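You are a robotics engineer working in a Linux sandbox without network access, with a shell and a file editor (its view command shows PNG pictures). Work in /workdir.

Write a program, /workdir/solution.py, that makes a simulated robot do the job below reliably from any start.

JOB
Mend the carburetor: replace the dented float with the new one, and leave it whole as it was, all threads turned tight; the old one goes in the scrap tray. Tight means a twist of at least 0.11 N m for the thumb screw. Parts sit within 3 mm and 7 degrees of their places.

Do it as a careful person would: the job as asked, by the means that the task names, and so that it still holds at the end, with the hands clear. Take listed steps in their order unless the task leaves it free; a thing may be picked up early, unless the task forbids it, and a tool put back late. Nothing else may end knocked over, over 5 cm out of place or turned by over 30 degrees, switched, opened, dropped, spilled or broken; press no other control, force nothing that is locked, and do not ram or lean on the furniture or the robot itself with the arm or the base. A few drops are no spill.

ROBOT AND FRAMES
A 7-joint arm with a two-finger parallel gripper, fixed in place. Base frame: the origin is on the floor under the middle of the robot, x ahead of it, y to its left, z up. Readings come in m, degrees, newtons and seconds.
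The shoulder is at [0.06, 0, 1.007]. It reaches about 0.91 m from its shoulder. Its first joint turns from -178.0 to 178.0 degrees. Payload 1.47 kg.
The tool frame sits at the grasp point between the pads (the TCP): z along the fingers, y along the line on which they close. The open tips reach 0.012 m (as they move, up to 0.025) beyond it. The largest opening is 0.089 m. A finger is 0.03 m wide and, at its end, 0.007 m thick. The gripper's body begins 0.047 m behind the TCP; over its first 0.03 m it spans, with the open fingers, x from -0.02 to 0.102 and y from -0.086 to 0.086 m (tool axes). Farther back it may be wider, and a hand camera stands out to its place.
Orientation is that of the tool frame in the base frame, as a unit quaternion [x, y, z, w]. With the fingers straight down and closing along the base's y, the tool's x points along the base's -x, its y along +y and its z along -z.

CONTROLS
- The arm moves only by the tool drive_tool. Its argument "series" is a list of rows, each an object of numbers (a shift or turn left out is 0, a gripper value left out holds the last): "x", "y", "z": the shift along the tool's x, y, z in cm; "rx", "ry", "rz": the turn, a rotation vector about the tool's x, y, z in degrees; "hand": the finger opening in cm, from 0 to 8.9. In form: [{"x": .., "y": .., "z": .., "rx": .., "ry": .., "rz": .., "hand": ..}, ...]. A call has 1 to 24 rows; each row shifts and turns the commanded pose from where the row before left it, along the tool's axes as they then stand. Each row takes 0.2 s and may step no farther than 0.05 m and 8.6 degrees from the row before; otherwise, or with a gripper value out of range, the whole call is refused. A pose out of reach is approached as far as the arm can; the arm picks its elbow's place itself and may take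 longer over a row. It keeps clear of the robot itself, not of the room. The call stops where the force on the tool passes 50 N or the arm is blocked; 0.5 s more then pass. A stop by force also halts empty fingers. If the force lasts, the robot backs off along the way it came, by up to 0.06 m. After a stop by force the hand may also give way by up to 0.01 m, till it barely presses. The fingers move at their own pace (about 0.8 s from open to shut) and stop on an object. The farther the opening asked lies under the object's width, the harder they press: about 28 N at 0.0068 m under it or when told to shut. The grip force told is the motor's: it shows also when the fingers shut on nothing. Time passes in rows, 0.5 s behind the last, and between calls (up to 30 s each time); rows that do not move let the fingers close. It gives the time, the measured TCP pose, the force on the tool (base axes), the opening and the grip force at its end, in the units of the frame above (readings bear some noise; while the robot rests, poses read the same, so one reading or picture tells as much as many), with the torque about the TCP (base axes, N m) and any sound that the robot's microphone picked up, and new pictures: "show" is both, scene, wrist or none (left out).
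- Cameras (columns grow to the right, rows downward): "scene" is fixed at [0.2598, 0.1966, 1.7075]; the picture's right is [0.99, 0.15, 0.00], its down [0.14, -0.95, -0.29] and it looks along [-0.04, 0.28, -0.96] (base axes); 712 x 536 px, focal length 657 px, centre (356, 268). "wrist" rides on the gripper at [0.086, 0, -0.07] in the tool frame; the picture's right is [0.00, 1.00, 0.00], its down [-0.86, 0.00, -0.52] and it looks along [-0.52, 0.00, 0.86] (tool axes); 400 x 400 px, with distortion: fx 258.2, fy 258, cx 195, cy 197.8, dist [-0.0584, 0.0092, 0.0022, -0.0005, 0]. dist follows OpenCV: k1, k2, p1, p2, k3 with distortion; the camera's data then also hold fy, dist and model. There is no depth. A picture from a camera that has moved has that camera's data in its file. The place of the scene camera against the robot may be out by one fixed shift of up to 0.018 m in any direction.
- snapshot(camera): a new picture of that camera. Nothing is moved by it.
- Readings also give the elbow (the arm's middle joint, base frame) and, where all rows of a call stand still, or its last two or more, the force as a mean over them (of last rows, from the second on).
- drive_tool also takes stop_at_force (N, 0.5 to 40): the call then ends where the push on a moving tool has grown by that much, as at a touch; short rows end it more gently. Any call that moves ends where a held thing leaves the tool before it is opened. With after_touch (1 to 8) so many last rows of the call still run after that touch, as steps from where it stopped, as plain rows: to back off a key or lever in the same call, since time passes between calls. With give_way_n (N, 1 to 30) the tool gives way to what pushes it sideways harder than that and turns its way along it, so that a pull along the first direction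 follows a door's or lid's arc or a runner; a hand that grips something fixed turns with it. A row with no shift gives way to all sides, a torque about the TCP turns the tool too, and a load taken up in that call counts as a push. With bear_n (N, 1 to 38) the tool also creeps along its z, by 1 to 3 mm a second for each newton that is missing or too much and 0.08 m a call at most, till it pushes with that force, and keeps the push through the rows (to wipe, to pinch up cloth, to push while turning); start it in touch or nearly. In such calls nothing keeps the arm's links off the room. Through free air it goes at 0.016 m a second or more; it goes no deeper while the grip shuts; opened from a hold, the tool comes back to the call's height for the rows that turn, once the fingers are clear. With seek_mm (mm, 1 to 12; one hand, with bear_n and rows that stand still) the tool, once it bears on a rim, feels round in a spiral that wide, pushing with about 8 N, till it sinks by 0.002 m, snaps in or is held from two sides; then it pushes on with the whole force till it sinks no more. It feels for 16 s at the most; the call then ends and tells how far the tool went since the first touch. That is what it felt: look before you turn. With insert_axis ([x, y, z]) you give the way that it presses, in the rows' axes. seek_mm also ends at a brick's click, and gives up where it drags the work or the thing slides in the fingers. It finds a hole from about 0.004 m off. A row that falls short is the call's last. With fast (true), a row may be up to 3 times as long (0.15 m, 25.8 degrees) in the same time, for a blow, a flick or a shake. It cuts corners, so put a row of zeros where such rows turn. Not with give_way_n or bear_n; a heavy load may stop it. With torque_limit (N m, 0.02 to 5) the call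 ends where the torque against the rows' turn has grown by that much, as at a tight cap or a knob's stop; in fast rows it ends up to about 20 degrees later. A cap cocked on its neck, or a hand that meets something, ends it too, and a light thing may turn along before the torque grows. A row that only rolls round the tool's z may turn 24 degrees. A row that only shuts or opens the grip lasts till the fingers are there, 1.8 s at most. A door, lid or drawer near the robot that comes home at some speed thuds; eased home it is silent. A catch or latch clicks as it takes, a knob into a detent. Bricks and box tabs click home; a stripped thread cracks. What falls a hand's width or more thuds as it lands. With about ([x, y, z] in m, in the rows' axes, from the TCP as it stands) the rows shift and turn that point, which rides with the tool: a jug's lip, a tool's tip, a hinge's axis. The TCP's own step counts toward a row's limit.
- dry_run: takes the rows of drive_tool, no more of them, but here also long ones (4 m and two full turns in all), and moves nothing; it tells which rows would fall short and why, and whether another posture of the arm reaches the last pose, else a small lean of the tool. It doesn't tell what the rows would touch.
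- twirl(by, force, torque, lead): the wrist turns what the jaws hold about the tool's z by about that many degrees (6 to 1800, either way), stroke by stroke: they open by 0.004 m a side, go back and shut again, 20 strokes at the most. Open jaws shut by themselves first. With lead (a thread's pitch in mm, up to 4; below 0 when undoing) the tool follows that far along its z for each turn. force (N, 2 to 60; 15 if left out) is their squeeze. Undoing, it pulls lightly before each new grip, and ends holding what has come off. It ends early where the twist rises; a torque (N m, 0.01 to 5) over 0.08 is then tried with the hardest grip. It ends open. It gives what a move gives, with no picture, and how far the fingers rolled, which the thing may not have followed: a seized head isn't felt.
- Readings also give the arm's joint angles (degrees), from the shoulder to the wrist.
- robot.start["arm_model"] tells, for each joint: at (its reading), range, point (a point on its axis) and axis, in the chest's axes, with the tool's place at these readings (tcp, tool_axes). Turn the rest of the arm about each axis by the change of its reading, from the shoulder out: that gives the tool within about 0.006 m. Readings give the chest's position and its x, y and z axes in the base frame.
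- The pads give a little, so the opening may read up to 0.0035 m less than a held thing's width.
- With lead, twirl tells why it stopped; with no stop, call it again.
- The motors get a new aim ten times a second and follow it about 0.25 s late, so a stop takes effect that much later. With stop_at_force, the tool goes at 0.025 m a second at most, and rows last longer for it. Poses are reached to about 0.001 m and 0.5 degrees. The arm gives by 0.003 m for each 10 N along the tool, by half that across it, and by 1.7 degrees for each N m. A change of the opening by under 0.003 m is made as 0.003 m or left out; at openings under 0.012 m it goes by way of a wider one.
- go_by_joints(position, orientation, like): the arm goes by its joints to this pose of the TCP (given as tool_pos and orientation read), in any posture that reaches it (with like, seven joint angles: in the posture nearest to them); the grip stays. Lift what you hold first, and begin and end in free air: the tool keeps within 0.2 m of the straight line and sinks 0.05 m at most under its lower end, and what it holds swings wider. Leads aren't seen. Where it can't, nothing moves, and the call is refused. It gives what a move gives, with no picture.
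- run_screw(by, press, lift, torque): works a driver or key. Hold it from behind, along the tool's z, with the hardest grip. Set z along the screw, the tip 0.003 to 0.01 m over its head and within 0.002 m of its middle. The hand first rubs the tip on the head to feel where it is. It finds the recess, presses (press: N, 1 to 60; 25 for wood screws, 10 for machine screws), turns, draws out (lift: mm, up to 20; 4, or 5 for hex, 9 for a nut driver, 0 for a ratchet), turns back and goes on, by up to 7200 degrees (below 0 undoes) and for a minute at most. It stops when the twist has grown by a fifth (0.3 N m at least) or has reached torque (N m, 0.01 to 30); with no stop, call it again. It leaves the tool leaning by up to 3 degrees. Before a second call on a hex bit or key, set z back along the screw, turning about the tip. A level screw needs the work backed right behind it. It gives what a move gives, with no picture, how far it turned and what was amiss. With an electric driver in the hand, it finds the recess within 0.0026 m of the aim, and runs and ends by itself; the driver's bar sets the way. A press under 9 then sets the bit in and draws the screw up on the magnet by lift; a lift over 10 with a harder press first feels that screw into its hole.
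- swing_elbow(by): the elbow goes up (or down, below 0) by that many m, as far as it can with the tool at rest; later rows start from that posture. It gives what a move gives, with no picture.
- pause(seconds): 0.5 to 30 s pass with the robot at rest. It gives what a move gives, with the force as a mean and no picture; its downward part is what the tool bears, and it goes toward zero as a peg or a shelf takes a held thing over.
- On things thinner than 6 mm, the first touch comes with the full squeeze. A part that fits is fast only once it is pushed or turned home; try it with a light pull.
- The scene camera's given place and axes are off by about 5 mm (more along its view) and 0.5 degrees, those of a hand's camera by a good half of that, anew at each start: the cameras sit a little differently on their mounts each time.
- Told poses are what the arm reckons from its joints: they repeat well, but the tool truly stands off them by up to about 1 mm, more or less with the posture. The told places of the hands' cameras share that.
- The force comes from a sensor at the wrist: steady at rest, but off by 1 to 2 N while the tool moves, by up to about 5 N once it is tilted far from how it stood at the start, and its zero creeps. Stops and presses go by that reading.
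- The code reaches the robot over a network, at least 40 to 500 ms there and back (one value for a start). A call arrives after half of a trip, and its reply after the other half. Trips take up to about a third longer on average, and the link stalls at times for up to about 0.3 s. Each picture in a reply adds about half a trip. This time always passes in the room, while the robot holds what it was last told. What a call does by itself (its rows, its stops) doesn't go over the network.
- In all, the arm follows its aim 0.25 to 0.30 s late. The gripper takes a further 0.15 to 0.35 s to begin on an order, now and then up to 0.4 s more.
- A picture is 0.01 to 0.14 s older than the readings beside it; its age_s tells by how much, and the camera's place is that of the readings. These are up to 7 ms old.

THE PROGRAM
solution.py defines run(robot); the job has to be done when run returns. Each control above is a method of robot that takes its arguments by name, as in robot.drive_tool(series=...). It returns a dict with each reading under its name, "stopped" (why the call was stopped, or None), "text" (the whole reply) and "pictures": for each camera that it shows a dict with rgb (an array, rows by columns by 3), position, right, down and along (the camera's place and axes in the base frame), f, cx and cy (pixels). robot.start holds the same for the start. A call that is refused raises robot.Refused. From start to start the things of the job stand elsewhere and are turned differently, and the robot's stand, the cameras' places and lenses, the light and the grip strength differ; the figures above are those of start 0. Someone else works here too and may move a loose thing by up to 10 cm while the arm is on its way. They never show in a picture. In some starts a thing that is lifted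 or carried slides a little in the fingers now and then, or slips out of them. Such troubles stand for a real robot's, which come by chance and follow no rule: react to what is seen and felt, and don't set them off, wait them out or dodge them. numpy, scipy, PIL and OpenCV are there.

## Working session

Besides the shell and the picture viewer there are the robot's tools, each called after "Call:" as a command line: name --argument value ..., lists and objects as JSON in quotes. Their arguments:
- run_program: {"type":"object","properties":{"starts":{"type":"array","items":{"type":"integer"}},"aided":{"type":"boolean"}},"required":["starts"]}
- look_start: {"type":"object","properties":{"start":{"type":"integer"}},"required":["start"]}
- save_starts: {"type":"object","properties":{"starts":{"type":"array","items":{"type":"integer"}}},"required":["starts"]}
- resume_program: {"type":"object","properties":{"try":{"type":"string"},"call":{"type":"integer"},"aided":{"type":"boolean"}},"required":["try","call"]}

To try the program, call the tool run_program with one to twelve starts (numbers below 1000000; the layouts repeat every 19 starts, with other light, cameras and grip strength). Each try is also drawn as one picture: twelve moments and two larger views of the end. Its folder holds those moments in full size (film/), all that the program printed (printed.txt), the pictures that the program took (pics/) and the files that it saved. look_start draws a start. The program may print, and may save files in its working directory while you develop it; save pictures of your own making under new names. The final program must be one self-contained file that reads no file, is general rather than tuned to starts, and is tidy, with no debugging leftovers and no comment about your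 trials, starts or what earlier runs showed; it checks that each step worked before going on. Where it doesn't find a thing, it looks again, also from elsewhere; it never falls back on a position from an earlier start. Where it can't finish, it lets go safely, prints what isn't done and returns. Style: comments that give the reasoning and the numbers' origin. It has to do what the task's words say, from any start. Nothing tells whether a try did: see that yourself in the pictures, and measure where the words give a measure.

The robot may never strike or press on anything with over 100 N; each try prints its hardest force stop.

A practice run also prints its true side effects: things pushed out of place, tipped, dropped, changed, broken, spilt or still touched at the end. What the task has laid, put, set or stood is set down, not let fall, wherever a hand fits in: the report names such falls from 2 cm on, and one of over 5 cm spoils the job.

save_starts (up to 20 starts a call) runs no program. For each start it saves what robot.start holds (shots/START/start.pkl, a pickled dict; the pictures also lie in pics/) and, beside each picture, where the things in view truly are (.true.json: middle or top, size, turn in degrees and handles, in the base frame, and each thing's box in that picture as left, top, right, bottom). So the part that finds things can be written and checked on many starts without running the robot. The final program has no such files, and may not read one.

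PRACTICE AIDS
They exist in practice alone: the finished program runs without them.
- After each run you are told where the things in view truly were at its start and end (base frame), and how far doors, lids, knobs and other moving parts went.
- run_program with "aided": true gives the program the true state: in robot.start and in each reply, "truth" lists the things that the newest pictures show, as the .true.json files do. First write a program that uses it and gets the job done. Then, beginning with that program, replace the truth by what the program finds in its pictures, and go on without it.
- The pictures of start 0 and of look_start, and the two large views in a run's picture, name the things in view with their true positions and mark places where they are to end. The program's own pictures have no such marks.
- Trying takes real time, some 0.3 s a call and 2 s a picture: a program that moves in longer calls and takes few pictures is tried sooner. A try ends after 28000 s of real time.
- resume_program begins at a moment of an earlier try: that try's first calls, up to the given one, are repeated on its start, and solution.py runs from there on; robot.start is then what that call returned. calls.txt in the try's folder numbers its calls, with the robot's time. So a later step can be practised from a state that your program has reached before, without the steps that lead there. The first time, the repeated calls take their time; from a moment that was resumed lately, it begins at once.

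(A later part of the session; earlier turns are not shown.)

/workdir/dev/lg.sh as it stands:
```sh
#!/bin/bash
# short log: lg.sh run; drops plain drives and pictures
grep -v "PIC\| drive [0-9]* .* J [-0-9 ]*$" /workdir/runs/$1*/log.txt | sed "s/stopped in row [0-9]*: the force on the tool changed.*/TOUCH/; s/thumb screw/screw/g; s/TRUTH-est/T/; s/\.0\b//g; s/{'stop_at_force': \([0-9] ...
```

```bash
cd /workdir && sed -n 301,563p src/70_handling.py; cat src/80_job.py
```

```text
        if apart(arm.tool, goal)[0] > 1 * MM:
            arm.feel(goal, force=5)

        arm.shut()
        if not grip.width - 4 * MM < arm.opening < grip.width + 2.5 * MM:
            thing.known = False
            arm.open(hold.opening)
            raise Trouble(f"the fingers did not close on the {thing.shape.name}")
        if self.threaded(thing):
            # Twirling also brings the tool's axis onto the screw's.
            self.unscrew(thing)
            thing.pose = arm.tool @ inverse(grip.tool)
        # The pads square the part up and centre it between them; its place along them stays as it was seen.
        self.held, self.grip, arm.held_width = thing, grip, grip.width
        self.in_hand = inverse(grip.tool)
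        self.in_hand[[0, 2], 3] = (inverse(arm.tool) @ thing.pose)[[0, 2], 3]
        self.as_taken = self.in_hand
        # A part that catches on something pulls; the air horn alone weighs 4.4 N.
        taken_at = arm.aim
        if arm.feel(self.above(arm.aim, 0.008), force=14):
            arm.feel(taken_at, force=14)
            thing.known = False
            self.let_go(hold.opening)
            raise Trouble(f"the {thing.shape.name} is caught")

    def regard(self, view):
        """Measures whether the held thing has slid or turned in the fingers."""
        thing, tool = self.held, self.arm.tool
        taken, blockers = tool @ self.as_taken, self.blockers(thing)
        level = unit(np.cross(UP, tool[:3, 1]))
        axes = np.column_stack([level, tool[:3, 1], np.cross(level, tool[:3, 1])])
        slid, turned = [max((fit(thing.shape, shifted(taken, down * axes[:, 2]), [view], PINCHED * only, axes,
                                 blockers=blockers) for down in (0, 5 * MM, 10 * MM)), key=lambda f: f.support)
                        for only in ((1, 1, 1, 1, 0.01, 1), 1)]
        # One picture leaves a part's place unsure by 2 mm, by more along the sight line, and its turn by 3 degrees.
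        found = turned if turned.support > max(slid.support + 0.15, 0.7) and apart(turned.pose, taken)[1] > 4 else slid
        if found.support > 0.4:
            length, angle = apart(found.pose, taken)
            across = np.linalg.norm(np.cross((found.pose - taken)[:3, 3], unit(taken[:3, 3] - view.eye)))
            changed = length > 2.2 * MM and across > 1.3 * MM or angle > 4
            self.in_hand = inverse(tool) @ found.pose if changed else self.as_taken.copy()
            self.in_hand[1, 3] = self.as_taken[1, 3]

    def carry(self, goal):
        """Travels with the held thing. No screw is taken over the throat, since none could be got out of it."""
        bench, way = self.bench, self.arm.path(self.arm.aim, goal, 0.01)
        points = place(bench.local, [T[:3, 3] for T in way])
        if self.held.shape is SCREW and (np.abs(points[:, :2] - (0, 0.03)) < (0.06, 0.04)).all(axis=1).any():
            level = max(way[0][2, 3], goal[2, 3])
            for x, y, _ in points[[0, -1]]:
                if y > -0.02:
                    bend = place(bench.frame, (np.copysign(0.13, x), -0.05, 0))
                    with suppress(OutOfReach):
                        self.travel(self.above(at_height(frame(way[len(way) // 2][:3, :3], bend), level)))
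        self.travel(goal)

    def put(self, goal):
        """Sets the held thing down at the goal and lets go. Raises Trouble, still holding it, if that fails."""
        arm, thing = self.arm, self.held
        self.bench.furnish(self.others())
        # The planned grip had room. If a millimetre's difference seems to take that away, touch will tell.
        targets, width = goal.targets(self, thing), self.grip.width
        hold = self.best_hold(targets, inverse(self.in_hand), width) or self.best_hold(targets, self.grip.tool, width)
        if hold is None:
            raise Cramped(f"there is no room to put the {thing.shape.name} down")
        target = hold.pose
        try:
            self.carry(self.above(shifted(target @ inverse(self.in_hand), (goal.entry + 0.02) * UP)))
        except OutOfReach:
            self.unreachable.append(target @ inverse(self.in_hand))
            raise
        target = self.take_aim(target, goal)
        if arm.feel(shifted(target @ inverse(self.in_hand), (goal.entry + 6 * MM) * UP), force=5):
            self.distrust(goal, target)
            raise Stuck(f"the {thing.shape.name} met something on its way down")
        for aside in SEARCH if isinstance(goal, Seat) else SEARCH[:1]:
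            target = self.take_aim(target, goal)
            if self.lower(shifted(target, self.bench.frame[:3, :2] @ aside), goal):
                break
        else:
            self.distrust(goal, target)
            raise Stuck(f"the {thing.shape.name} does not go down into its place")
        thing.pose = target
        if goal.slack is not None:
            # Feeling for the seat may have pushed it along its slack.
            along = target[:3, :3] @ goal.slack
            off = along @ (target - self.pose_of(thing))[:3, 3]
            if abs(off) > 1 * MM:
                arm.feel(shifted(arm.aim, off * along + 0.5 * MM * UP), force=8)
        if isinstance(goal, Thread):
            # A screw that has slid or turned in the fingers is gripped anew where it stands.
            true_grip = frame(target[:3, :3], np.r_[self.pose_of(thing)[:2, 3], target[2, 3]]) @ inverse(self.as_taken)
            length, angle = apart(arm.tool, true_grip)
            if length > 3 * MM or angle > 4:
                self.held = None
                arm.open(hold.opening)
                arm.feel(true_grip)
            self.screw_in(thing)
        self.let_go(hold.opening)

    def take_aim(self, target, goal):
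        """Looks at the held thing and at a loose holder, which may have shifted; returns the target as it now lies."""
        view = self.arm.look()
        self.regard(view)
        if goal.holder not in (self.block, self.tray):
            return target
        before = goal.holder.pose
        self.confirm(goal.holder, view)
        return goal.holder.pose @ inverse(before) @ target

    def distrust(self, goal, target):
        """After a failure to put something there, a place on the bench is given up, a loose holder measured anew."""
        if goal.holder is None:
            self.bench.shun(target[:3, 3], 0.04)
        elif goal.holder is not self.body:
            goal.holder.known = False

    def lower(self, target, goal):
        """Lowers the held thing until it rests; returns whether it got down to the target, else lifts it again."""
        arm = self.arm

        def gap():
            return self.pose_of(self.held)[2, 3] - target[2, 3]

        tool = target @ inverse(self.in_hand)
        arm.feel(at_height(tool, max(arm.aim[2, 3], tool[2, 3] + goal.entry + 3 * MM)), force=8)
        at_rest, deepest = arm.force, tool[2, 3] - 4 * MM
        # The second push is firmer, since a light one also ends at a mere graze.
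        for force in (3, 6, 3, 3):
            arm.feel(at_height(arm.aim, deepest), force=force, creep=0.03)
            push = (arm.force - at_rest) * (1, 1, 0)
            if gap() < goal.play:
                break
            # A slope pushes it towards the middle of its seat.
            if np.linalg.norm(push) > 1.0:
                arm.feel(shifted(arm.aim, 0.7 * MM * unit(push)), force=8)
            elif force > 3:
                break
        if gap() > goal.play:
            self.regard(arm.look())
        if gap() > goal.play and isinstance(goal, Seat):
            arm.seek(3 * MM)
        if gap() < goal.play:
            return True
        arm.feel(shifted(arm.aim, (goal.entry + 3 * MM - min(gap(), goal.entry)) * UP), force=12)
        return False

    def let_go(self, opening):
        self.held = None
        self.arm.open(opening)
        self.back_off()

    def back_off(self):
        """Rises straight up until the hand is clear of everything."""
        clear = self.above(self.arm.aim, 0.008)
        if apart(clear, self.arm.aim)[0] > 1 * MM:
            self.arm.feel(clear, force=14)

    def check(self, thing, goal):
        """Looks at a thing from three sides; returns whether it is at the goal."""
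        point = thing.middle()
        distance = 0.16 + np.ptp(thing.shape.points, axis=0).max() / 2
        first = np.copysign(65, self.arm.twist(self.arm.aim))
        # Slanting views tell heights best, but a float lies deep in the bowl or the tray.
        tilt = 12 if thing in (self.old_float, self.new_float) else 0
        views = [self.look_at(point, twist, tilt + (0 if twist else 10), distance) for twist in (first, 0, -first)]
        if goal.holder in (self.block, self.tray):
            self.refit(goal.holder, views)
        found = self.refine(thing, thing.pose, views, [thing.pose])
        thing.known = merit(found) > self.FOUND
        if thing.known:
            thing.pose = found.pose
        return thing.known and goal.holds(self, thing)

    def find_again(self, thing):
        """Locates a thing, and what stood or stands close by it: that may have been moved with it, or knocked."""
        nearby = [] if thing.pose is None else self.neighbours(thing)
        self.locate(thing)
        for other in dict.fromkeys(nearby + self.neighbours(thing)):
            with suppress(Lost):
                self.locate(other)

    def bring(self, thing, goal):
        """Gets a thing to a goal and sees it there, starting over from wherever it is after any mishap."""
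        moved, place_to, troubles, failures = thing, goal, [], 0
        self.unreachable = []
        for _ in range(14):
            try:
                self.recover()
                for holder in {goal.holder, place_to.holder} & {self.block, self.tray}:
                    if not holder.known:
                        self.locate(holder)
                if self.held is None:
                    # The mishap may have come only after the thing was set down.
                    if thing.known and goal.holds(self, thing) and self.check(thing, goal):
                        return
                    if not thing.known:
                        self.find_again(thing)
                        if goal.holds(self, thing):
                            return
                    moved, grip, hold, _, place_to = self.plan(thing, goal)
                    self.pick(moved, grip, hold)
                    failures = 0
                self.put(place_to)
                if moved is not thing:
                    self.locate(moved)
                elif place_to is not goal:
                    thing.known = False
                elif self.check(thing, goal):
                    return
            except Trouble as trouble:
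                troubles.append(str(trouble))
                if isinstance(trouble, Lost) or troubles.count(troubles[-1]) > 3:
                    raise
                # Twice stuck in one grip, the part may not sit in the fingers as believed: it is taken up afresh.
                failures += isinstance(trouble, (Stuck, OutOfReach))
                if isinstance(trouble, Cramped) or failures == 2:
                    place_to = self.free_hole(thing) if isinstance(place_to, Thread) else Anywhere()
                    failures = 0
        raise Trouble(f"the {thing.shape.name} could not be brought to its place")

    def recover(self):
        """Brings the hand and what is known of the held thing into a state from which to start over."""
        if self.held and not self.arm.held_width:
            # It is first looked for on whatever lies straight below.
            thing, T = self.held, self.pose_of(self.held)
            self.bench.furnish(self.others())
            thing.pose = shifted(T, -max(self.bench.clearance(T[None, :3, 3]) - 0.01, 0.0) * UP)
            thing.known, self.held = False, None
        self.back_off()
        # Shut fingers hide the middle of the picture.
        if self.held is None and self.arm.opening < 0.015:
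            self.arm.open(0.03)

    def strokes(self, turns, **options):
        """One spell of twirling. Returns the turns made and why it stopped early, if it did."""
        arm, height = self.arm, self.arm.tool[2, 3]
        made, why = arm.twirl(turns, SCREW_PITCH, **options)
        if not why:
            # Near the last joint's end the hand creeps up the screw, so it is put back in height and turned back.
            back = pose(yaw=np.copysign(60, arm.reply["joint angles"][6]))[:3, :3] @ arm.tool[:3, :3]
            arm.move(at_height(frame(back, arm.tool[:3, 3]), height - made * SCREW_PITCH))
        return made, why

    def unscrew(self, screw):
        """Turns the gripped screw out. It comes free after 6.5 turns; a spell manages two or three."""
        screw.tight, turns = False, 0.0
        while turns > -10:
            made, why = self.strokes(-5)
            if "come off" in why:
                return
            turns += min(made, -1)
        screw.known = False
        raise Trouble("the thumb screw does not come out")

    def screw_in(self, screw):
        """Turns the held screw in until it is tight. After 8.5 turns the fingertips would near the air horn."""
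        self.held, left = None, 8.5
        while left > 0.2 and not screw.tight:
            made, why = self.strokes(min(left, 5), torque=TIGHT)
            screw.tight = "rose to the torque asked" in why
            screw.pose = shifted(screw.pose, -made * SCREW_PITCH * UP)
            left -= max(made, 0.5)
# --------------------------------------------------------------------------
# The job
# --------------------------------------------------------------------------

class Repair(Handler):
    def steps(self):
        """The order of the leaflet, each step with the words that tell that it is still to do."""
        horn_seat = Seat(self.body, np.eye(4), 7 * MM)
        baffle_seat = Seat(self.body, BAFFLE_HOME, 6 * MM)
        float_seat = Seat(self.body, FLOAT_HOME, 9 * MM, slack=X)
        threads = [Thread(self.body, hole) for hole in SCREW_HOLES]
        return [("find the carburetor", self.survey),
                ("take out the first screw", lambda: self.park_screw(self.screws[0])),
                ("take out the second screw", lambda: self.park_screw(self.screws[1])),
                ("lift off the air horn", lambda: self.bring(self.horn, Parking())),
                ("lift out the baffle", lambda: self.take_out(self.baffle, baffle_seat, Parking())),
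                ("put the dented float in the tray", lambda: self.take_out(self.old_float, float_seat, Bin(self.tray))),
                ("fit the new float", lambda: self.bring(self.new_float, float_seat)),
                ("put the baffle back", lambda: self.bring(self.baffle, baffle_seat)),
                ("put the air horn back", lambda: self.bring(self.horn, horn_seat)),
                ("tighten the first screw", lambda: self.bring(self.screws[0], threads[0])),
                ("tighten the second screw", lambda: self.bring(self.screws[1], threads[1])),
                ("see that the dented float is still in the tray", self.look_into_tray)]

    def park_screw(self, screw):
        if not self.block.known:
            self.locate(self.block)
        self.bring(screw, self.free_hole(screw))

    def take_out(self, thing, seat, goal):
        """Moves a part that has just been laid bare; the open body is measured in the same views."""
        views = [self.look_at(self.body.pose[:3, 3], twist, 15, 0.2) for twist in (-70, 0, 70)]
        self.refit(self.body, views, LEVEL)
        thing.pose = self.body.pose @ seat.offset
        self.refit(thing, views)
        self.bring(thing, goal)

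    def look_into_tray(self):
        if not self.check(self.old_float, Bin(self.tray)):
            self.bring(self.old_float, Bin(self.tray))

    def attempt(self, step):
        """Does a step, and once more from the beginning if it has failed."""
        try:
            step()
        except Trouble:
            if self.bench:
                self.recover()
            step()

    def withdraw(self):
        """Sets down whatever is still held, and takes the hand well clear."""
        for _ in range(3):
            try:
                if self.bench:
                    self.recover()
                    if self.held:
                        self.put(Anywhere())
                    self.travel(self.above(self.arm.aim, 0.12))
                return
            except (Trouble, self.arm.robot.Refused) as trouble:
                print(f"While withdrawing: {trouble}.")


def run(robot):
    repair = Repair(Arm(robot))
    steps = repair.steps()
    try:
        while steps:
            repair.attempt(steps[0][1])
            steps.pop(0)
    except (Trouble, robot.Refused) as trouble:
        print(f"Stopped: {trouble}. Not done: {'; '.join(name for name, _ in steps)}.")
    repair.withdraw()
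```

```bash
cd /workdir && cat dev/build.sh dev/debug.py dev/exp_drop.py dev/rep.py dev/t29.py dev/tr.sh dev/L.sh; ls runs | tail -30
```

```text
#!/bin/bash
# usage: build.sh [final] | build.sh [python lines appended]
cd /workdir
python3 - "$@" <<'P'
import sys,glob
s='\n\n'.join(open(f).read().strip('\n')+'\n' for f in sorted(glob.glob('src/[0-9]*.py')))
s=s.replace('"""\n\n\nimport','"""\n\nimport')
if sys.argv[1:]!=['final']: s+=open('dev/debug.py').read()+'\n'.join(sys.argv[1:])+'\n'
open('solution.py','w').write(s); compile(s,'solution.py','exec'); print(len(s.split('\n')),'lines')
P


# ======== development logging (not in the final build) ========
import pickle as _pk, time as _tm, traceback as _tb, os as _os, warnings as _w; _w.simplefilter("ignore")
_LOG=open('log.txt','w'); _S={'n':0,'clock':0,'pics':[],'truth':{},'work':None,'depth':0}
np.set_printoptions(precision=1,suppress=True,linewidth=220)
def _log(*a): print(f"{_S['n']:4d} {_S['clock']:6.1f}"+'  '*_S['depth'],*a,file=_LOG,flush=True)
def _d(T,ref=None):
    if T is None: return 'None'
    w=_S['work']
    if ref is None: ref=w.bench.frame if w and w.bench else np.eye(4)
    T=inverse(ref)@T; return '[%.1f %.1f %.1f | %.1f %.1f %.1f]'%(*(T[:3,3]*1000),*Rotation.from_matrix(T[:3,:3]).as_euler('ZYX',degrees=True))
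class _Proxy:
    def __init__(s,r): s.r=r; s.start=r.start; s.Refused=r.Refused
    def __getattr__(s,name):
        def call(**kw):
            try: o=getattr(s.r,name)(**kw)
            except s.Refused as e: _log('REFUSED',name,str(e)[:150]); raise
            _S['n']+=1; _S['clock']=o.get('clock',_S['clock'])
            if 'show' in kw:
                p=o['pictures'][kw['show']]
                _S['pics'].append(dict(pic=p,tool=frame(Rotation.from_quat(o['orientation']).as_matrix(),o['tool_pos']),w=o['grip_width'],cam=kw['show'],truth=o.get('truth'),n=_S['n'],tag=_S.get('step',''),fits=[]))
                t=o.get('truth'); t=t['things'] if isinstance(t,dict) else t
                _S['truth']=t or []
                _log('PIC',len(_S['pics'])-1)
            elif name=='dry_run': 'would fall short' in o and _log('dry',o['text'][:150])
            else:
                T=frame(Rotation.from_quat(o['orientation']).as_matrix(),o['tool_pos'])
                _log(name[:5],len(kw.get('series',[])),{k:v for k,v in kw.items() if k not in('series','position','orientation','like')} or '',_d(T),'F',o['contact_force'],'w',o['grip_width'],'J',' '.join('%.0f'%j for j in o['joint angles']),(o['stopped'] or '')[:90],
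                     {k:v for k,v in o.items() if k not in('clock','tool_pos','orientation','contact_force','grip_width','joint angles','stopped','text','pictures','truth','elbow','chest position','chest axes','mean force','stops so far','stopped in row 2',"joints allow a turn about the tool's z of")+(('ft_torque','grip_force') if name!='twirl' else ())} or '')
            return o
        return call
def _truth(thing,T=None):
    w=_S['work']; nm={'baffle':'bowl baffle'}.get(thing.shape.name,thing.shape.name)
    c=[x for x in _S['truth'] if x['name']==nm and 'centre' in x]
    if not c or not w.bench or (thing.pose is None and T is None): return ''
    T=w.pose_of(thing) if T is None else T
    x=min(c,key=lambda x:np.linalg.norm(np.array(x['centre'])-T[:3,3]))
    m=place(T,(thing.shape.points.min(0)+thing.shape.points.max(0))/2)
    return 'TRUTH-est %s yaw %.0f tilt %s'%((np.array(x['centre'])-m)@w.bench.frame[:3,:3]*1000,wrap(x['yaw']-bearing(w.bench.frame[:3,0])),x.get('tilt'))
def _wrap(cls,name,after=None):
    f=getattr(cls,name)
    def g(self,*a,**k):
        lab=name+' '+' '.join(x.shape.name if isinstance(x,Thing) else type(x).__name__ for x in a if isinstance(x,(Thing,Seat,Bin,Parking)))
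        if after is None: _log('>',lab); _S['step']=lab
        _S['depth']+=1; t=_tm.process_time()
        try: r=f(self,*a,**k)
        except Exception as e:
            _S['depth']-=1
            if not hasattr(e,'told'): _log('!!',lab,type(e).__name__,e); e.told=1
            raise
        _S['depth']-=1
        if after: _log('=',lab,after(self,r,*a),'cpu %.1f'%(_tm.process_time()-t) if _tm.process_time()-t>.5 else '')
        return r
    setattr(cls,name,g)
_fit0=fit
def fit(shape,T,views,*a,**k):
    f=_fit0(shape,T,views,*a,**k); _S['last']=f; _S.setdefault('fits',[]).append(f); del _S['fits'][:-6]; return f
def _mark(views,thing,T):
    if T is not None:
      for p in _S['pics'][-len(views):]: p['fits'].append((thing.shape.name,T))
def _f(f): return 'sup %.2f seen %.2f col %.2f'%(f.support,f.seen,f.colour)
_wrap(Repair,'lower',lambda s,r,t,g:f'{r} gap {1000*(s.pose_of(s.held)[2,3]-t[2,3]):.1f} target {_d(t)}')
for _n in ('bring','pick','put','check','locate','survey','unscrew','screw_in'): _wrap(Repair,_n)
_wrap(Repair,'refit',lambda s,r,t,v,*a:(_mark(v,t,_S['last'].pose),f"{r} {_d(_S['last'].pose)} {_f(_S['last'])} {_truth(t)}")[1])
def _conf(s,t,v,f=Repair.confirm):
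    b=t.pose
    try: f(s,t,v)
    finally:
        F=_S['last']; _mark([v],t,F.pose); _log('= confirm',t.shape.name,t.known,_d(b),'d',(F.pose-b)[:3,3]@s.bench.frame[:3,:3]*1000,'%.1f'%apart(b,F.pose)[1],_f(F),_truth(t))
Repair.confirm=_conf
_wrap(Repair,'regard',lambda s,r,v:(_mark([v],s.held,s.arm.tool@s.in_hand),f"{_d(s.in_hand,np.eye(4))} taken {_d(s.as_taken,np.eye(4))} {_rg(s)} {_truth(s.held)}")[1])
def _rg(s):
    o=[]
    for L in (_S['fits'][:3],_S['fits'][3:]):
        f=max(L,key=lambda f:f.support); D=inverse(s.arm.tool)@f.pose
        o.append('(%.2f %s %.1f)'%(f.support,(D-s.as_taken)[:3,3]*1000,np.degrees(turn_vector(D[:3,:3]@s.as_taken[:3,:3].T)[1])))
    return ' '.join(o)
_wrap(Repair,'refine',lambda s,r,t,T,v,*a:(_mark(v,t,r.pose),f"{_d(r.pose)} {_f(r)} {_truth(t,r.pose)}")[1])
_wrap(Repair,'search',lambda s,r,t,*a:' '.join(_d(f.pose)+'%.2f'%merit(f) for f in r[:2]))
_wrap(Repair,'recognise',lambda s,r,t,p,v:f"{_d(r.pose)} {merit(r):.2f}")
_wrap(Repair,"plan",lambda s,r,t,g:f"{r.thing.shape.name if r.thing is not t else str()} grip {_d(r.grip.tool,np.eye(4))} cost {r.grip.cost}+{r.start.cost:.0f}+{r.end.cost:.0f} tool {_d(r.start.pose@r.grip.tool)} to {_d(r.end.pose@r.grip.tool)} open {r.start.opening} -> {type(r.goal).__name__}")
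_run0=run
def _save():
    w=_S['work']; _pk.dump(dict(pics=_S['pics'],correction=w.arm.correction,wood=w.arm.wood,C=w.bench.frame if w.bench else None),open('shots.pkl','wb'))
_steps0=Repair.steps
RESUME=None
def _steps(self):
    _S['work']=self; out=[]; L=_steps0(self); first=0
    if RESUME:
        st=_pk.load(open(RESUME,'rb')); first=st['k']; _S['n']=st['n']+_S.get('extra',0)
        self.arm.correction,self.arm.wood=st['correction'],st['wood']
        b=self.bench=Bench.__new__(Bench); b.front=-.214; b.__dict__.update(st['bench']); b.bulk=[Solid(place(b.frame,c)) for c in b.BULK]; b.furnish([])
        for t,x in zip(self.things+[self.body],st['things']): t.__dict__.update(x)
    for k,(name,f) in enumerate(L):
        def g(f=f,k=k,name=name):
            if k:
                _pk.dump(dict(k=k,n=_S['n'],correction=self.arm.correction,wood=self.arm.wood,bench={a:v for a,v in self.bench.__dict__.items() if a not in('bulk','heights','padded')},things=[{a:v for a,v in t.__dict__.items() if a!='shape'} for t in self.things+[self.body]]),open(f'state{k}.pkl','wb'))
            _S['k']=k; _log('#### STEP',k,name); f()
            if k==0: _log('cal',_d(self.arm.correction,np.eye(4)),'C',_d(self.body.pose,np.eye(4)),[(t.shape.name,_d(t.pose)) for t in (self.tray,self.block,self.new_float)])
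        out.append((name,g))
    return out[first:LAST]
LAST=None
Repair.steps=_steps
def run(robot):
    P=_Proxy(robot)
    if RESUME:
        P.start=dict(robot.start)
        if 'tool_pos' not in P.start: P.start.update(robot.pause(seconds=0.5)); _S['extra']=1
        if 'arm_model' not in P.start: P.start['arm_model']={'point':[[0.06,0,0]]}
    if DROPS: _plan_faults(robot)
    try: _run0(P)
    except Exception: _log(_tb.format_exc()); print(_tb.format_exc()[-600:])
    finally: _save()
# ---- fault injection: DROPS={step name fragment or number: share of the carry}; chosen by the start's clock-free hash
DROPS=None
def _plan_faults(robot):
    import zlib
    rng=np.random.default_rng(zlib.crc32(robot.start['pictures']['scene']['rgb'].tobytes())+FAULT_SEED)
    steps=rng.choice(DROPS,size=min(N_DROPS,len(DROPS)),replace=False) if DROPS else []
    _S['drops']={int(k):rng.uniform(0.05,1) for k in steps}; _log('faults',_S['drops'])
FAULT_SEED=0; N_DROPS=2
_travel0=Repair.travel
def _travel(self,goal):
    k=_S.get('k')
    if self.held and k in _S.get('drops',{}) and _S['step'].startswith('put') and not (self.held.shape is SCREW and abs(abs(place(self.bench.local,goal[:3,3])[0])-.13)<1e-4 and int(_S['drops'][k]*1000)%2):
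        u=_S['drops'].pop(k); arm=self.arm; self.bench.furnish(self.others())
        level=max(arm.aim[2,3],goal[2,3]); level+=max(0.012-min(self.clearance(T) for T in arm.path(at_height(arm.aim,level),at_height(goal,level),0.012)),0)
        arm.move(at_height(arm.aim,level),0.025)
        P=arm.path(arm.aim,at_height(goal,level),0.025); P=P[:max(1,int(round(u*len(P))))]
        while len(P)>20: arm.follow(P[:10]); P=P[10:]
        rows=arm.rows(P); w=arm.held_width; rows[max(len(rows)-3,0)]['hand']=float(100*(w+0.012))
        _log('INJECT drop',self.held.shape.name,u); arm.robot.drive_tool(series=rows)
        arm.note(arm.robot.drive_tool(series=[{'hand':0.0}]),P[-1])
    return _travel0(self,goal)
Repair.travel=_travel
def _exp(robot):
    import zlib
    rng=np.random.default_rng(zlib.crc32(robot.start['pictures']['scene']['rgb'].tobytes())+FAULT_SEED)
    w=Repair(Arm(robot)); arm=w.arm; L=w.steps()
    for name,f in L[:3]: w.attempt(f)
    live=list(w.screws); C=w.bench.frame
    for trial in range(TRIALS):
        if not live: break
        screw=live[trial%len(live)]; hole=SCREW_HOLES[rng.integers(2)]; thread=Thread(w.body,hole); _S['k']=None
        low,speed=MODES[rng.integers(len(MODES))]; u=rng.uniform(0.1,1); back=rng.integers(2)
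        try:
            w.unreachable=[]; m=w.plan(screw,thread); w.pick(m.thing,m.grip,m.start)
            a=m.end.pose@m.grip.tool; b=frame(a[:3,:3],arm.aim[:3,3]); a=shifted(a,.028*UP); w.bench.furnish(w.others())
            level=a[2,3]+max(0.012-min(w.clearance(T) for T in arm.path(a,at_height(b,a[2,3]),0.012)),0)
            P=at_height(between(a,b,u),level); d=unit((b-a)[:3,3]*(1,1,0))*(-1 if back else 1)
            run_up=[shifted(P,d*speed*.2*k) for k in range(-2,5)]
            if low:
                z=max(w.above(at_height(T,w.bench.z),.012)[2,3] for T in run_up); run_up=[at_height(T,z) for T in run_up]
            else: run_up=[at_height(T,max(w.above(T,.012)[2,3] for T in run_up)) for T in run_up]
            w.travel(run_up[0]); rows=arm.rows(run_up[1:]); rows[0]['hand']=3.2
            at=place(w.bench.local,run_up[3][:3,3])*1000
            arm.robot.drive_tool(series=rows)
            with suppress(Trouble): arm.note(arm.robot.drive_tool(series=[{'hand':0.0}]),run_up[-1])
            arm.held_width=None; n0=_S['n']; w.recover(); arm.robot.pause(seconds=5); where='?'
        except Trouble as e:
            _log('EXP setup failed',e); break
        try:
            w.find_again(screw); where=_d(screw.pose); _pk.dump([{a:v for a,v in t.__dict__.items() if a!='shape'} for t in w.things+[w.body]],open(f'drop{trial}.pkl','wb')); n1=_S['n']
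            w.bring(screw,w.free_hole(screw)); res='ok'
        except Trouble as e:
            res='FAIL '+str(e); live.remove(screw); n1=0
            with suppress(Trouble):
                w.recover()
                if w.held: w.put(Anywhere())
        _log('EXP',trial,'low',low,'v',speed,'back',back,'at',at.round(),'->',where,res,'calls',_S['n']-n0,'n',n0)
    w.withdraw()
_run0=_exp
TRIALS=6; MODES=[(0,.125),(1,.125),(1,.04)]
exec(open('dev/off.py').read())
SH={s.name:s for s in (BODY,HORN,SCREW,BAFFLE,NEW_FLOAT,OLD_FLOAT,BLOCK,TRAY)}
def load(run):
    D=pickle.load(open(f'runs/{run}/shots.pkl','rb'))
    V=[View(p['pic'],D['wood'].get(p['cam'],bench_colour([p['pic']])),camera_pose(p['pic'])@(D['correction'] if p['cam']=='wrist' else np.eye(4)),p['tool'] if p['cam']=='wrist' else None,p['w']) for p in D['pics']]
    return D,V
def byn(D,n): return [i for i,p in enumerate(D['pics']) if p['n']==n][0]
def show(run,ns,whole=False,cols=4,size=400):
    D,V=load(run); idx=[byn(D,n) for n in ns]
    mont([draw(V[i],[(SH[a],T) for a,T in D['pics'][i]['fits']],whole=whole,size=size) for i in idx],cols,'v/m.png',1,[f"{n} {D['pics'][i]['tag']}" for n,i in zip(ns,idx)])
def state(run,k,opening=.05):
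    st=pickle.load(open(f'runs/{run}/state{k}.pkl','rb')); a=Arm.__new__(Arm); a.shoulder=np.array([.06,0,1.007]); a.opening=opening; a.held_width=None; a.aim=a.tool=hand_down([.4,0,1.1],1.234); a.reply={'joint angles':[0]*7}; a.wound_up=lambda:False; a.reaches=lambda p:True
    w=Repair(a); b=w.bench=Bench.__new__(Bench); b.front=-.214; b.__dict__.update(st['bench']); b.bulk=[Solid(place(b.frame,c)) for c in b.BULK]; b.heights=b.fixed
    for t,x in zip(w.things+[w.body],st['things']): t.__dict__.update(x)
    return w
if __name__=='__main__' and len(sys.argv)>2:
    show(sys.argv[1],eval(sys.argv[2]),len(sys.argv)>3 and sys.argv[3]=='w',size=int(sys.argv[4]) if len(sys.argv)>4 else 400)
def remap(w):
    """restamps the carburetor of an old state with the present FITTINGS"""
    b=w.bench; C=b.frame; a=np.arange(1000)*MM-.5; m=(np.abs(a)[None,:]<.095)&(np.abs(a)[:,None]<.1); b.fixed=b.fixed.copy(); b.fixed[m]=b.z
    for c in b.FITTINGS+[BODY.solids[0].points]: b.stamp(b.fixed,place(C,c),2)
    for d in BODY.solids[1:]: b.stamp(b.fixed,place(C,d.points),1)
    cv2.fillPoly(b.fixed,[b.cells(place(C,box(-38.4,38.4,-50.4,-1,0,0)[[0,2,6,4]]))],float(C[2,3]-30.5*MM)); return w
def dropstate(run,trial):
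    w=remap(state(run,2)); T=pickle.load(open(f'runs/{run}/drop{trial}.pkl','rb'))
    for t,x in zip(w.things+[w.body],T): t.__dict__.update(x)
    return w
def simulate(w,t,goal,n=8):
    seq=[]
    for _ in range(n):
        try: m=w.plan(t,goal)
        except Trouble: return seq+['FAIL']
        a,b=m.start.pose@m.grip.tool,m.end.pose@m.grip.tool
        seq.append(type(m.goal).__name__[:3]+('*' if m.thing is not t else '')+'%d/%d s%d/%d'%(180-lean(a),180-lean(b),w.strain(a),w.strain(b)))
        if m.goal is goal: return seq
        P=m.end.pose; m.thing.pose=P if isinstance(m.goal,Seat) else m.thing.shape.stood(m.thing.shape.settled(P)[1],w.bench.z)
    return seq+['FAIL']
import sys,time,warnings; warnings.simplefilter('ignore'); args=sys.argv[1:]; sys.argv=['x']
exec(open('dev/rep.py').read())
from multiprocessing import Pool
import re
def trial(a):
    run,k,xy,res=a; w=dropstate(run,k); C=w.bench.frame; t0=time.process_time()
    t=min(w.screws,key=lambda s:np.linalg.norm(desc(s.pose,C)[:2]-xy)); d=desc(t.pose,C).round().astype(int).tolist()
    o=w.screws[t is w.screws[0]]
    if apart(o.pose,w.block.pose)[0]>.045: o.pose=w.block.pose@pose(.022,0,SCREW_PARKED_Z)
    return run[-2:],k,res,d[:3],round(lean(t.pose)),round(bearing((inverse(C)@t.pose)[:3,2])),simulate(w,t,Thread(w.body,SCREW_HOLES[0])),round(time.process_time()-t0)
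if __name__=='__main__':
    J=[]
    for f in sorted(glob.glob('runs/027_start*/log.txt')):
        for m in re.finditer(r'EXP (\d) .*-> \[(\S+) (\S+) .*\] (ok|FAIL)',open(f).read()): J.append((f.split('/')[1],int(m[1]),np.array([float(m[2]),float(m[3])]),m[4]))
    with Pool() as p:
        for r in p.map(trial,J,1):
            if args or 'FAIL' in r[6] or r[2]!='ok': print(*r)
#!/bin/bash
# troubles of a run: tr.sh 018 [max lines each]
for d in $(ls -d /workdir/runs/$1_start* | sort -V); do echo "== ${d##*start}"; awk '/#### STEP/{s=$5} /!!|left the tool|INJECT/{ $2="s" s; print}' $d/log.txt | sed 's/ F \[.*left the tool.*/ SLIP/; s/Trouble //; s/thumb screw/screw/g' | grep -v "slipped out" | cut -c1-120 | awk '{k=$0; sub(/^[0-9]+ /,"",k); if(c[k]++==0){o[n++]=k; f[k]=$1}} END{for(i=0;i<n;i++) print "  " f[o[i]], o[i], (c[o[i]]>1?"x" c[o[i]]:"")}' | head -${2:-8}; done
#!/bin/bash
# L.sh run from to [width]
W=400 /workdir/dev/lg.sh $1 | awk -v a=$2 -v b=$3 '$1>=a && $1<=b' | sed "s/cpu.*//; s/{'bear_n[^}]*}/SEEK/; s/taken [^]]*] //; s/^ *\([0-9]*\) [0-9.]*/\1/; s/-0\b\([^.]\)/0\1/g; s/screw block/block/g; s/ 0 0\]/]/g; s/would fall short: row [0-9, ]*//; s/the commanded pose.*//; s/stopped in row [0-9]*: //" | cut -c1-${4:-170}
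024_start61
024_start62
025_start58
026_start59
026_start62
026_start63
026_start64
026_start65
026_start66
026_start67
026_start68
026_start69
026_start70
026_start71
026_start72
027_start38
027_start39
027_start40
027_start41
027_start42
027_start43
027_start44
027_start45
027_start46
027_start47
027_start48
027_start49
028_start68
029_start68
030_start68
```

```bash
cd /workdir && for r in runs/027_*; do echo $r; grep " EXP " $r/log.txt | cut -c1-200; done
```

```text
runs/027_start38
 176  694.8 EXP 0 low 1 v 0.04 back 1 at [-21. -24.  76.] -> [-173.9 -108.2 -103.1 | -168.7 -68.6 -8.9] ok calls 52 n 124
 252  921.5 EXP 1 low 1 v 0.04 back 0 at [97. 25. 43.] -> [68.7 17.1 -94.7 | 104.0 -90.0 -79.0] FAIL there is no way to take the thumb screw calls 62 n 190
 355 1160.4 EXP 2 low 0 v 0.125 back 0 at [146.  52.  70.] -> [113.6 73.9 -109.0 | 64.3 0.0 180.0] ok calls 89 n 266
 419 1358.5 EXP 3 low 0 v 0.125 back 1 at [ -6. -15.  91.] -> [68.3 16.8 -95.8 | 104.1 -90.0 -79.2] FAIL there is no way to take the thumb screw calls 51 n 368
runs/027_start39
 172  671.9 EXP 0 low 0 v 0.125 back 0 at [35.  7. 92.] -> ? FAIL the thumb screw was not found calls 49 n 123
 281  928.2 EXP 1 low 1 v 0.04 back 0 at [ -9. -13.  92.] -> [36.9 -23.5 16.7 | 165.6 -57.0 -46.7] FAIL the hand met something beside the thumb screw calls 93 n 188
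runs/027_start40
 166  714.6 EXP 0 low 1 v 0.04 back 1 at [24.  1. 92.] -> [35.2 -27.0 15.3 | 67.3 -90.0 23.5] FAIL there is no way to take the thumb screw calls 41 n 125
 272  954.6 EXP 1 low 1 v 0.125 back 0 at [106.  36.  66.] -> [140.6 -1.7 -105.2 | 64.0 -90.0 116.3] ok calls 90 n 182
 387 1194.5 EXP 2 low 1 v 0.125 back 0 at [206. 103. -23.] -> [203.9 90.9 -91.3 | 67.3 0.0 -180.0] ok calls 101 n 286
 441 1379.8 EXP 3 low 1 v 0.125 back 1 at [26.  3. 92.] -> [48.9 -4.5 13.0 | 53.9 0.0 -0.0] FAIL there is no way to take the thumb screw calls 41 n 400
runs/027_start41
 242  797.7 EXP 0 low 1 v 0.04 back 1 at [141.  64.   7.] -> [127.0 -15.8 -105.2 | 87.8 -90.0 135.6] ok calls 118 n 124
 304  908.6 EXP 1 low 1 v 0.04 back 0 at [148.  89. -23.] -> [141.9 81.2 -71.0 | 54.6 0.0 -0.0] ok calls 48 n 256
 426 1167.8 EXP 2 low 0 v 0.125 back 1 at [158.  58.  70.] -> [115.3 50.4 -105.2 | 87.5 -90.0 75.3] FAIL the hand met something beside the thumb screw calls 109 n 317
 566 1466.7 EXP 3 low 0 v 0.125 back 1 at [102.  29.  70.] -> [114.7 50.0 -105.2 | 87.7 -90.0 74.9] FAIL the hand met something beside the thumb screw calls 126 n 440
runs/027_start42
 157  590.9 EXP 0 low 1 v 0.04 back 1 at [186.  91.  -8.] -> [194.7 94.9 -85.0 | -176.3 0.0 0.0] ok calls 29 n 128
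 223  727.6 EXP 1 low 1 v 0.125 back 0 at [41. 21. 93.] -> ? FAIL the thumb screw was not found calls 50 n 173
 655 1619.2 EXP 2 low 1 v 0.04 back 0 at [92. -1. 61.] -> [350.4 5.3 -105.2 | 88.1 -90.0 178.2] FAIL the thumb screw could not be brought to its place calls 417 n 238
runs/027_start43
 276  890.0 EXP 0 low 0 v 0.125 back 1 at [152.  56.  70.] -> [149.9 52.8 -109.0 | 75.5 0.0 180.0] FAIL there is no way to take the thumb screw calls 145 n 131
 472 1271.2 EXP 1 low 0 v 0.125 back 1 at [83. 50. 92.] -> [129.0 -27.6 -105.2 | 98.3 -90.0 -103.9] ok calls 181 n 291
 715 1743.0 EXP 2 low 1 v 0.04 back 1 at [ -6. -10.  91.] -> [-308.0 -36.8 -105.2 | 95.5 -90.0 127.3] ok calls 229 n 486
 828 1955.6 EXP 3 low 0 v 0.125 back 0 at [131.  72.  70.] -> [316.3 -78.3 -105.2 | 95.9 -90.0 -56.4] ok calls 100 n 728
 941 2179.9 EXP 4 low 0 v 0.125 back 0 at [99. 29. 74.] -> [363.2 -13.2 -105.2 | 96.7 -90.0 -157.7] FAIL there is no way to take the thumb screw calls 99 n 842
runs/027_start44
 248  750.2 EXP 0 low 0 v 0.125 back 1 at [155.  59.  70.] -> [150.4 51.9 -109.0 | 94.1 0.0 180.0] ok calls 117 n 131
 386 1008.5 EXP 1 low 0 v 0.125 back 0 at [121.  57.  74.] -> [177.3 62.9 -109.0 | 55.2 0.0 180.0] ok calls 125 n 261
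 466 1131.2 EXP 2 low 1 v 0.125 back 0 at [173.  83.  24.] -> [109.2 31.5 -109.0 | 24.3 0.0 180.0] FAIL the arm cannot get there calls 67 n 399
 584 1334.7 EXP 3 low 0 v 0.125 back 0 at [52. 30. 92.] -> [190.2 -43.4 -103.7 | 172.4 -69.0 -8.0] ok calls 92 n 492
 762 1667.1 EXP 4 low 1 v 0.125 back 1 at [169.  80.  38.] -> [192.3 101.1 -88.2 | 104.8 -90.0 -101.3] ok calls 165 n 597
 941 2009.2 EXP 5 low 1 v 0.125 back 0 at [208. 106.  54.] -> [224.1 98.0 -109.0 | 61.7 0.0 180.0] ok calls 166 n 775
runs/027_start45
 191  668.6 EXP 0 low 1 v 0.04 back 0 at [136.  43.  -7.] -> [129.4 34.9 -89.0 | 67.7 0.0 -0.0] ok calls 61 n 130
 245  797.8 EXP 1 low 1 v 0.125 back 1 at [ 52. -37.  74.] -> [-5.8 -86.7 -109.0 | 32.3 0.0 180.0] FAIL there is no way to take the thumb screw calls 41 n 204
 338 1046.4 EXP 2 low 1 v 0.125 back 1 at [152.  58.  38.] -> [125.7 36.7 -105.2 | 85.7 -90.0 148.3] FAIL there is no way to take the thumb screw calls 78 n 260
runs/027_start46
 176  698.0 EXP 0 low 1 v 0.125 back 0 at [ 7. -8. 91.] -> ? FAIL the thumb screw was not found calls 52 n 124
 477 1392.6 EXP 1 low 1 v 0.04 back 0 at [86.  9. 66.] -> [108.0 53.6 -105.2 | 96.4 -90.0 -91.0] FAIL the hand met something beside the thumb screw calls 287 n 190
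runs/027_start47
 181  637.0 EXP 0 low 0 v 0.125 back 1 at [ 49. -41.  70.] -> [107.6 21.1 -105.2 | 98.6 -90.0 59.6] ok calls 58 n 123
 359  994.7 EXP 1 low 1 v 0.125 back 0 at [167. 106.  24.] -> [106.4 65.2 -105.2 | 98.1 -90.0 -137.1] ok calls 164 n 195
 458 1185.7 EXP 2 low 0 v 0.125 back 1 at [96.  3. 70.] -> [111.7 -68.8 -105.2 | 99.0 -90.0 157.9] ok calls 86 n 372
 607 1471.1 EXP 3 low 1 v 0.04 back 0 at [76. -4. 66.] -> [258.5 259.3 -105.2 | 99.4 -90.0 -100.7] ok calls 134 n 473
 656 1570.5 EXP 4 low 1 v 0.04 back 1 at [ 65. -26.  66.] -> ? FAIL the thumb screw was not found calls 36 n 620
 714 1707.0 EXP 5 low 1 v 0.125 back 1 at [85.  8. 78.] -> [19.2 -90.6 -105.2 | 99.1 -90.0 -42.5] FAIL there is no way to take the thumb screw calls 44 n 670
runs/027_start48
 255  861.8 EXP 0 low 1 v 0.125 back 0 at [167.  81.  38.] -> [118.3 65.8 -109.0 | 84.4 0.0 180.0] ok calls 125 n 130
 365 1102.7 EXP 1 low 1 v 0.04 back 0 at [ 68. -16.  66.] -> [33.5 176.4 -105.2 | 87.8 -90.0 -58.2] ok calls 96 n 269
 472 1351.4 EXP 2 low 1 v 0.125 back 0 at [198. 100. -23.] -> [221.8 57.0 -109.0 | 104.6 0.0 -180.0] ok calls 93 n 379
 591 1636.6 EXP 3 low 1 v 0.04 back 0 at [110.  72.  43.] -> [160.7 41.9 -109.0 | 95.0 0.0 -180.0] ok calls 105 n 486
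 714 1911.7 EXP 4 low 0 v 0.125 back 0 at [103.  50.  92.] -> [110.0 -128.4 -105.2 | 87.4 -90.0 -101.8] ok calls 109 n 605
 848 2233.6 EXP 5 low 1 v 0.125 back 1 at [87. 13. 61.] -> [170.5 51.2 -103.3 | 29.0 -67.1 -18.5] ok calls 121 n 727
runs/027_start49
 178  666.4 EXP 0 low 0 v 0.125 back 0 at [42. 12. 92.] -> ? FAIL the thumb screw was not found calls 50 n 128
 299  929.0 EXP 1 low 0 v 0.125 back 1 at [120.  59.  70.] -> [125.0 53.4 -104.8 | 1.3 -46.1 62.5] FAIL the hand met something beside the thumb screw calls 105 n 194
```

```bash
cd /workdir && dev/L.sh 027_start44 425 470 200; echo; dev/L.sh 027_start42 300 400 190 | grep -v "PIC\|search\|drive" | head -50
```

```text
425 = search block [171.6 95.1 -115 | 178.9]1.00 [171.6 95.1 -115 | 178.9]1.00 
431 = search block [171.6 95.1 -115 | 178.9]1.00 [171.6 95.1 -115 | 178.9]1.00 
431 = refine block [171.5 95.1 -115 | 179] sup 1.00 seen 0.82 col 1.00 T [-0.8 0.9 -0.1] yaw -1 tilt 0 
431 = recognise block [171.5 95.1 -115 | 179] 1.00 
431 > bring screw Seat
432 = plan screw Seat grip [15.2 0 -21 | 180 60 0] cost 52.5+63+17 tool [121.5 22.6 -88 | 144.3 -60 -180] to [-170.5 -9.3 -83.9 | 74 15 180] open 0.032 -> Layover 
432 > pick screw
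436 = confirm screw True [109.2 31.5 -109 | -35.7 0 180] d [ 0.4 0.3 -0. ] 1 sup 1.00 seen 1.00 col 1.00 T [-0.8 0.6 -0.2] yaw -45 tilt 180
439 = confirm screw True [109.4 31.6 -109 | -35.7 0 180] d [ 0.5 -0.2 -0. ] 8.8 sup 0.87 seen 1.00 col 1.00 T [-1. 0.7 -0.2] yaw -45 tilt 180
441 > put Layover
442 REFUSED go_by_joints it found no way there; nothing moved
446 REFUSED go_by_joints it found no way there; nothing moved
452 REFUSED go_by_joints it found no way there; nothing moved
454 dry (row 1: joint 6, 7 at its end (1 is at the shoulder); short by 0.023 m and 11 degrees; another posture of the arm reaches th
454 !! put Layover OutOfReach the arm cannot get there
454 > put Layover
454 !! put Layover Cramped there is no room to put the screw down
454 > put Anywhere
455 REFUSED go_by_joints it found no way there; nothing moved
457 dry (row 1: the arm would meet the robot's body; short by 0.07 m and 46 degrees; another posture of the arm reaches the last pos
457 !! put Anywhere OutOfReach the arm cannot get there
457 > put Anywhere
458 REFUSED go_by_joints it found no way there; nothing moved
460 dry (row 1: the arm would meet the robot's body; short by 0.064 m and 46 degrees; another posture of the arm reaches the last po
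460 !! put Anywhere OutOfReach the arm cannot get there
460 > put Anywhere
461 REFUSED go_by_joints it found no way there; nothing moved
463 dry (row 1: the arm would meet the robot's body; short by 0.096 m and 51 degrees; another posture of the arm reaches the last po
463 !! put Anywhere OutOfReach the arm cannot get there
463 > put Anywhere
464 REFUSED go_by_joints it found no way there; nothing moved
466 dry (row 1: the arm would meet the robot's body; short by 0.092 m and 51 degrees; another posture of the arm reaches the last po
466 !! put Anywhere OutOfReach the arm cannot get there
466 EXP 2 low 1 v 0.125 back 0 at [173. 83. 24.] -> [109.2 31.5 -109 | 24.3 0 180] FAIL the arm cannot get there calls 67 n 399
467 REFUSED go_by_joints it found no way there; nothing moved
469 dry (row 1: joint 7 at its end (1 is at the shoulder); short by 0.019 m and 3 degrees; another posture of the arm reaches 
470 dry (row 1: joint 7 at its end (1 is at the shoulder); short by 0.019 m and 3 degrees; another posture of the arm reaches the

301 = confirm screw True [-69.2 -134.2 -105.2 | -92.5 90 132.6] d [ 0.2 -0. -0. ] 0.4 sup 1.00 seen 1.00 col 0.97 T [-1.2 -0.5 0.4] yaw 45 tilt 90
304 = confirm screw True [-69.1 -134.2 -105.2 | -92.5 90 132.6] d [ 0.3 0.2 -0. ] 0 sup 1.00 seen 1.00 col 0.97 T [-1.4 -0.6 0.4] yaw 45 tilt 90
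306 > put Layover
309 = regard [-0.5 0 18 | 180 -90 0] (0.56 [-0.1 1.1 -0.1] 0) (0.60 [-0.1 1.1 -0.9] 2.8) T [-0.5 0.2 0.1] yaw 44 tilt 90 
311 = regard [-0.5 0 18 | 180 -90 0] (0.81 [-0.1 1. -0.3] 0) (0.81 [-0.1 1. -0.5] 1.4) T [-0.3 0.3 0.7] yaw 44 tilt 90 
313 = lower Layover True gap -0.1 target [-70 -135 -105.2 | -92 90 133.4] 
315 > locate screw
316 dry (row 1: joint 4 at its end (1 is at the shoulder); short by 0.009 m and 11 degrees; another posture of the arm reaches the l
325 = refine screw [-66 -130.8 -105.2 | -92.6 90 133.3] sup 0.92 seen 1.00 col 0.96 T [-1.3 0.2 0.4] yaw 44 tilt 90 
325 = recognise screw [-66 -130.8 -105.2 | -92.6 90 133.3] 0.92 
326 = plan screw Seat grip [-17.1 0 0 | 180 -90 0] cost 0+41+43 tool [-66 -130.8 -88.1 | 134 0 -180] to [-70 -135 -88.1 | 134.5 0 -180] open 0.032 -> Layover 
326 > pick screw
329 = confirm screw True [-66 -130.8 -105.2 | -92.6 90 133.3] d [ 0.2 0.1 -0. ] 0.4 sup 1.00 seen 1.00 col 0.97 T [-1.3 0.1 0.4] yaw 44 tilt 90
332 = confirm screw True [-65.9 -130.7 -105.2 | -92.6 90 133.3] d [ 0.3 -0.2 -0. ] 0.3 sup 1.00 seen 1.00 col 0.96 T [-1.5 0.2 0.4] yaw 44 tilt 90
334 > put Layover
337 = regard [0 0 18.1 | 180 -90 0] (0.61 [-0.1 1.3 0.2] 0) (0.70 [-0.1 1. -1.1] 3.4) T [-0.2 0.2 0. ] yaw 44 tilt 90 
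339 = regard [0 0 18.1 | 180 -90 0] (0.91 [-0.1 0.9 0.4] 0) (0.94 [-0.1 1. 0.1] 1.7) T [0.1 0.3 0.3] yaw 44 tilt 90 
341 = lower Layover True gap 0.1 target [-70 -135 -105.2 | -92 90 133.4] 
343 > locate screw
344 dry (row 1: joint 4 at its end (1 is at the shoulder); short by 0.009 m and 11 degrees; another posture of the arm reaches the l
353 = refine screw [-69.2 -134.3 -105.2 | 87.2 -90 -132.8] sup 0.95 seen 1.00 col 0.96 T [-1. -0.4 0.4] yaw 44 tilt 90 
353 = recognise screw [-69.2 -134.3 -105.2 | 87.2 -90 -132.8] 0.95 
354 = plan screw Seat grip [17.1 0 0 | 0 -90 0] cost 0+43+43 tool [-69.2 -134.3 -88.1 | 134.5 0 -180] to [-70 -135 -88.1 | 134.5 0 -180] open 0.032 -> Layover 
354 > pick screw
357 = confirm screw True [-69.2 -134.3 -105.2 | 87.2 -90 -132.8] d [-0.1 0. -0. ] 0.1 sup 0.97 seen 1.00 col 0.97 T [-1. -0.4 0.4] yaw 44 tilt 90
360 = confirm screw True [-69.3 -134.3 -105.2 | 87.2 -90 -132.8] d [-0.2 0.1 -0. ] 0.2 sup 0.98 seen 1.00 col 0.96 T [-0.9 -0.4 0.4] yaw 44 tilt 90
362 > put Layover
365 = regard [-0.1 0 18 | 0 90 0] (0.61 [-0.1 1.4 0.2] 0) (0.60 [-0.1 1.4 -0.5] 2.3) T [-0.1 1.1 0.1] yaw 44 tilt 90 
367 = regard [-0.1 0 18 | 0 90 0] (0.94 [-0.1 1. 0.3] 0) (0.88 [-0.1 1. 0. ] 1.2) T [-0.6 0.2 0.3] yaw 44 tilt 90 
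369 = lower Layover True gap -0.3 target [-70 -135 -105.2 | 88 -90 -133.4] 
371 > locate screw
372 dry (row 1: joint 4 at its end (1 is at the shoulder); short by 0.008 m and 11 degrees; another posture of the arm reaches the l
381 = refine screw [-69.3 -134.3 -105.2 | 87.2 -90 -132.6] sup 0.94 seen 1.00 col 0.96 T [-1. -0.4 0.4] yaw 44 tilt 90 
381 = recognise screw [-69.3 -134.3 -105.2 | 87.2 -90 -132.6] 0.94 
382 = plan screw Seat grip [17.1 0 0 | 0 -90 0] cost 0+43+43 tool [-69.3 -134.3 -88.1 | 134.6 0 -180] to [-70 -135 -88.1 | 134.5 0 -180] open 0.032 -> Layover 
382 > pick screw
385 = confirm screw True [-69.3 -134.3 -105.2 | 87.2 -90 -132.6] d [-0.1 -0.2 -0. ] 0.3 sup 1.00 seen 1.00 col 0.97 T [-1. -0.3 0.4] yaw 44 tilt 90
388 = confirm screw True [-69.3 -134.4 -105.2 | 87.2 -90 -132.6] d [ 0.1 0.2 -0. ] 0.1 sup 0.98 seen 1.00 col 0.96 T [-1.1 -0.4 0.4] yaw 44 tilt 90
390 > put Layover
393 = regard [0.5 0 17.9 | 0 90 0] (0.73 [-0.1 0.9 0.2] 0) (0.78 [-0.1 0.8 -0.6] 2.7) T [-0.3 0.5 0.3] yaw 44 tilt 90 
395 = regard [0.5 0 17.9 | 0 90 0] (0.88 [-0.1 1.3 0.2] 0) (0.86 [-0.1 1.3 -0.2] 1.1) T [-0.6 0.3 0.1] yaw 45 tilt 90 
397 = lower Layover True gap -0.2 target [-70 -135 -105.2 | 88 -90 -133.4] 
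400 > locate screw
```

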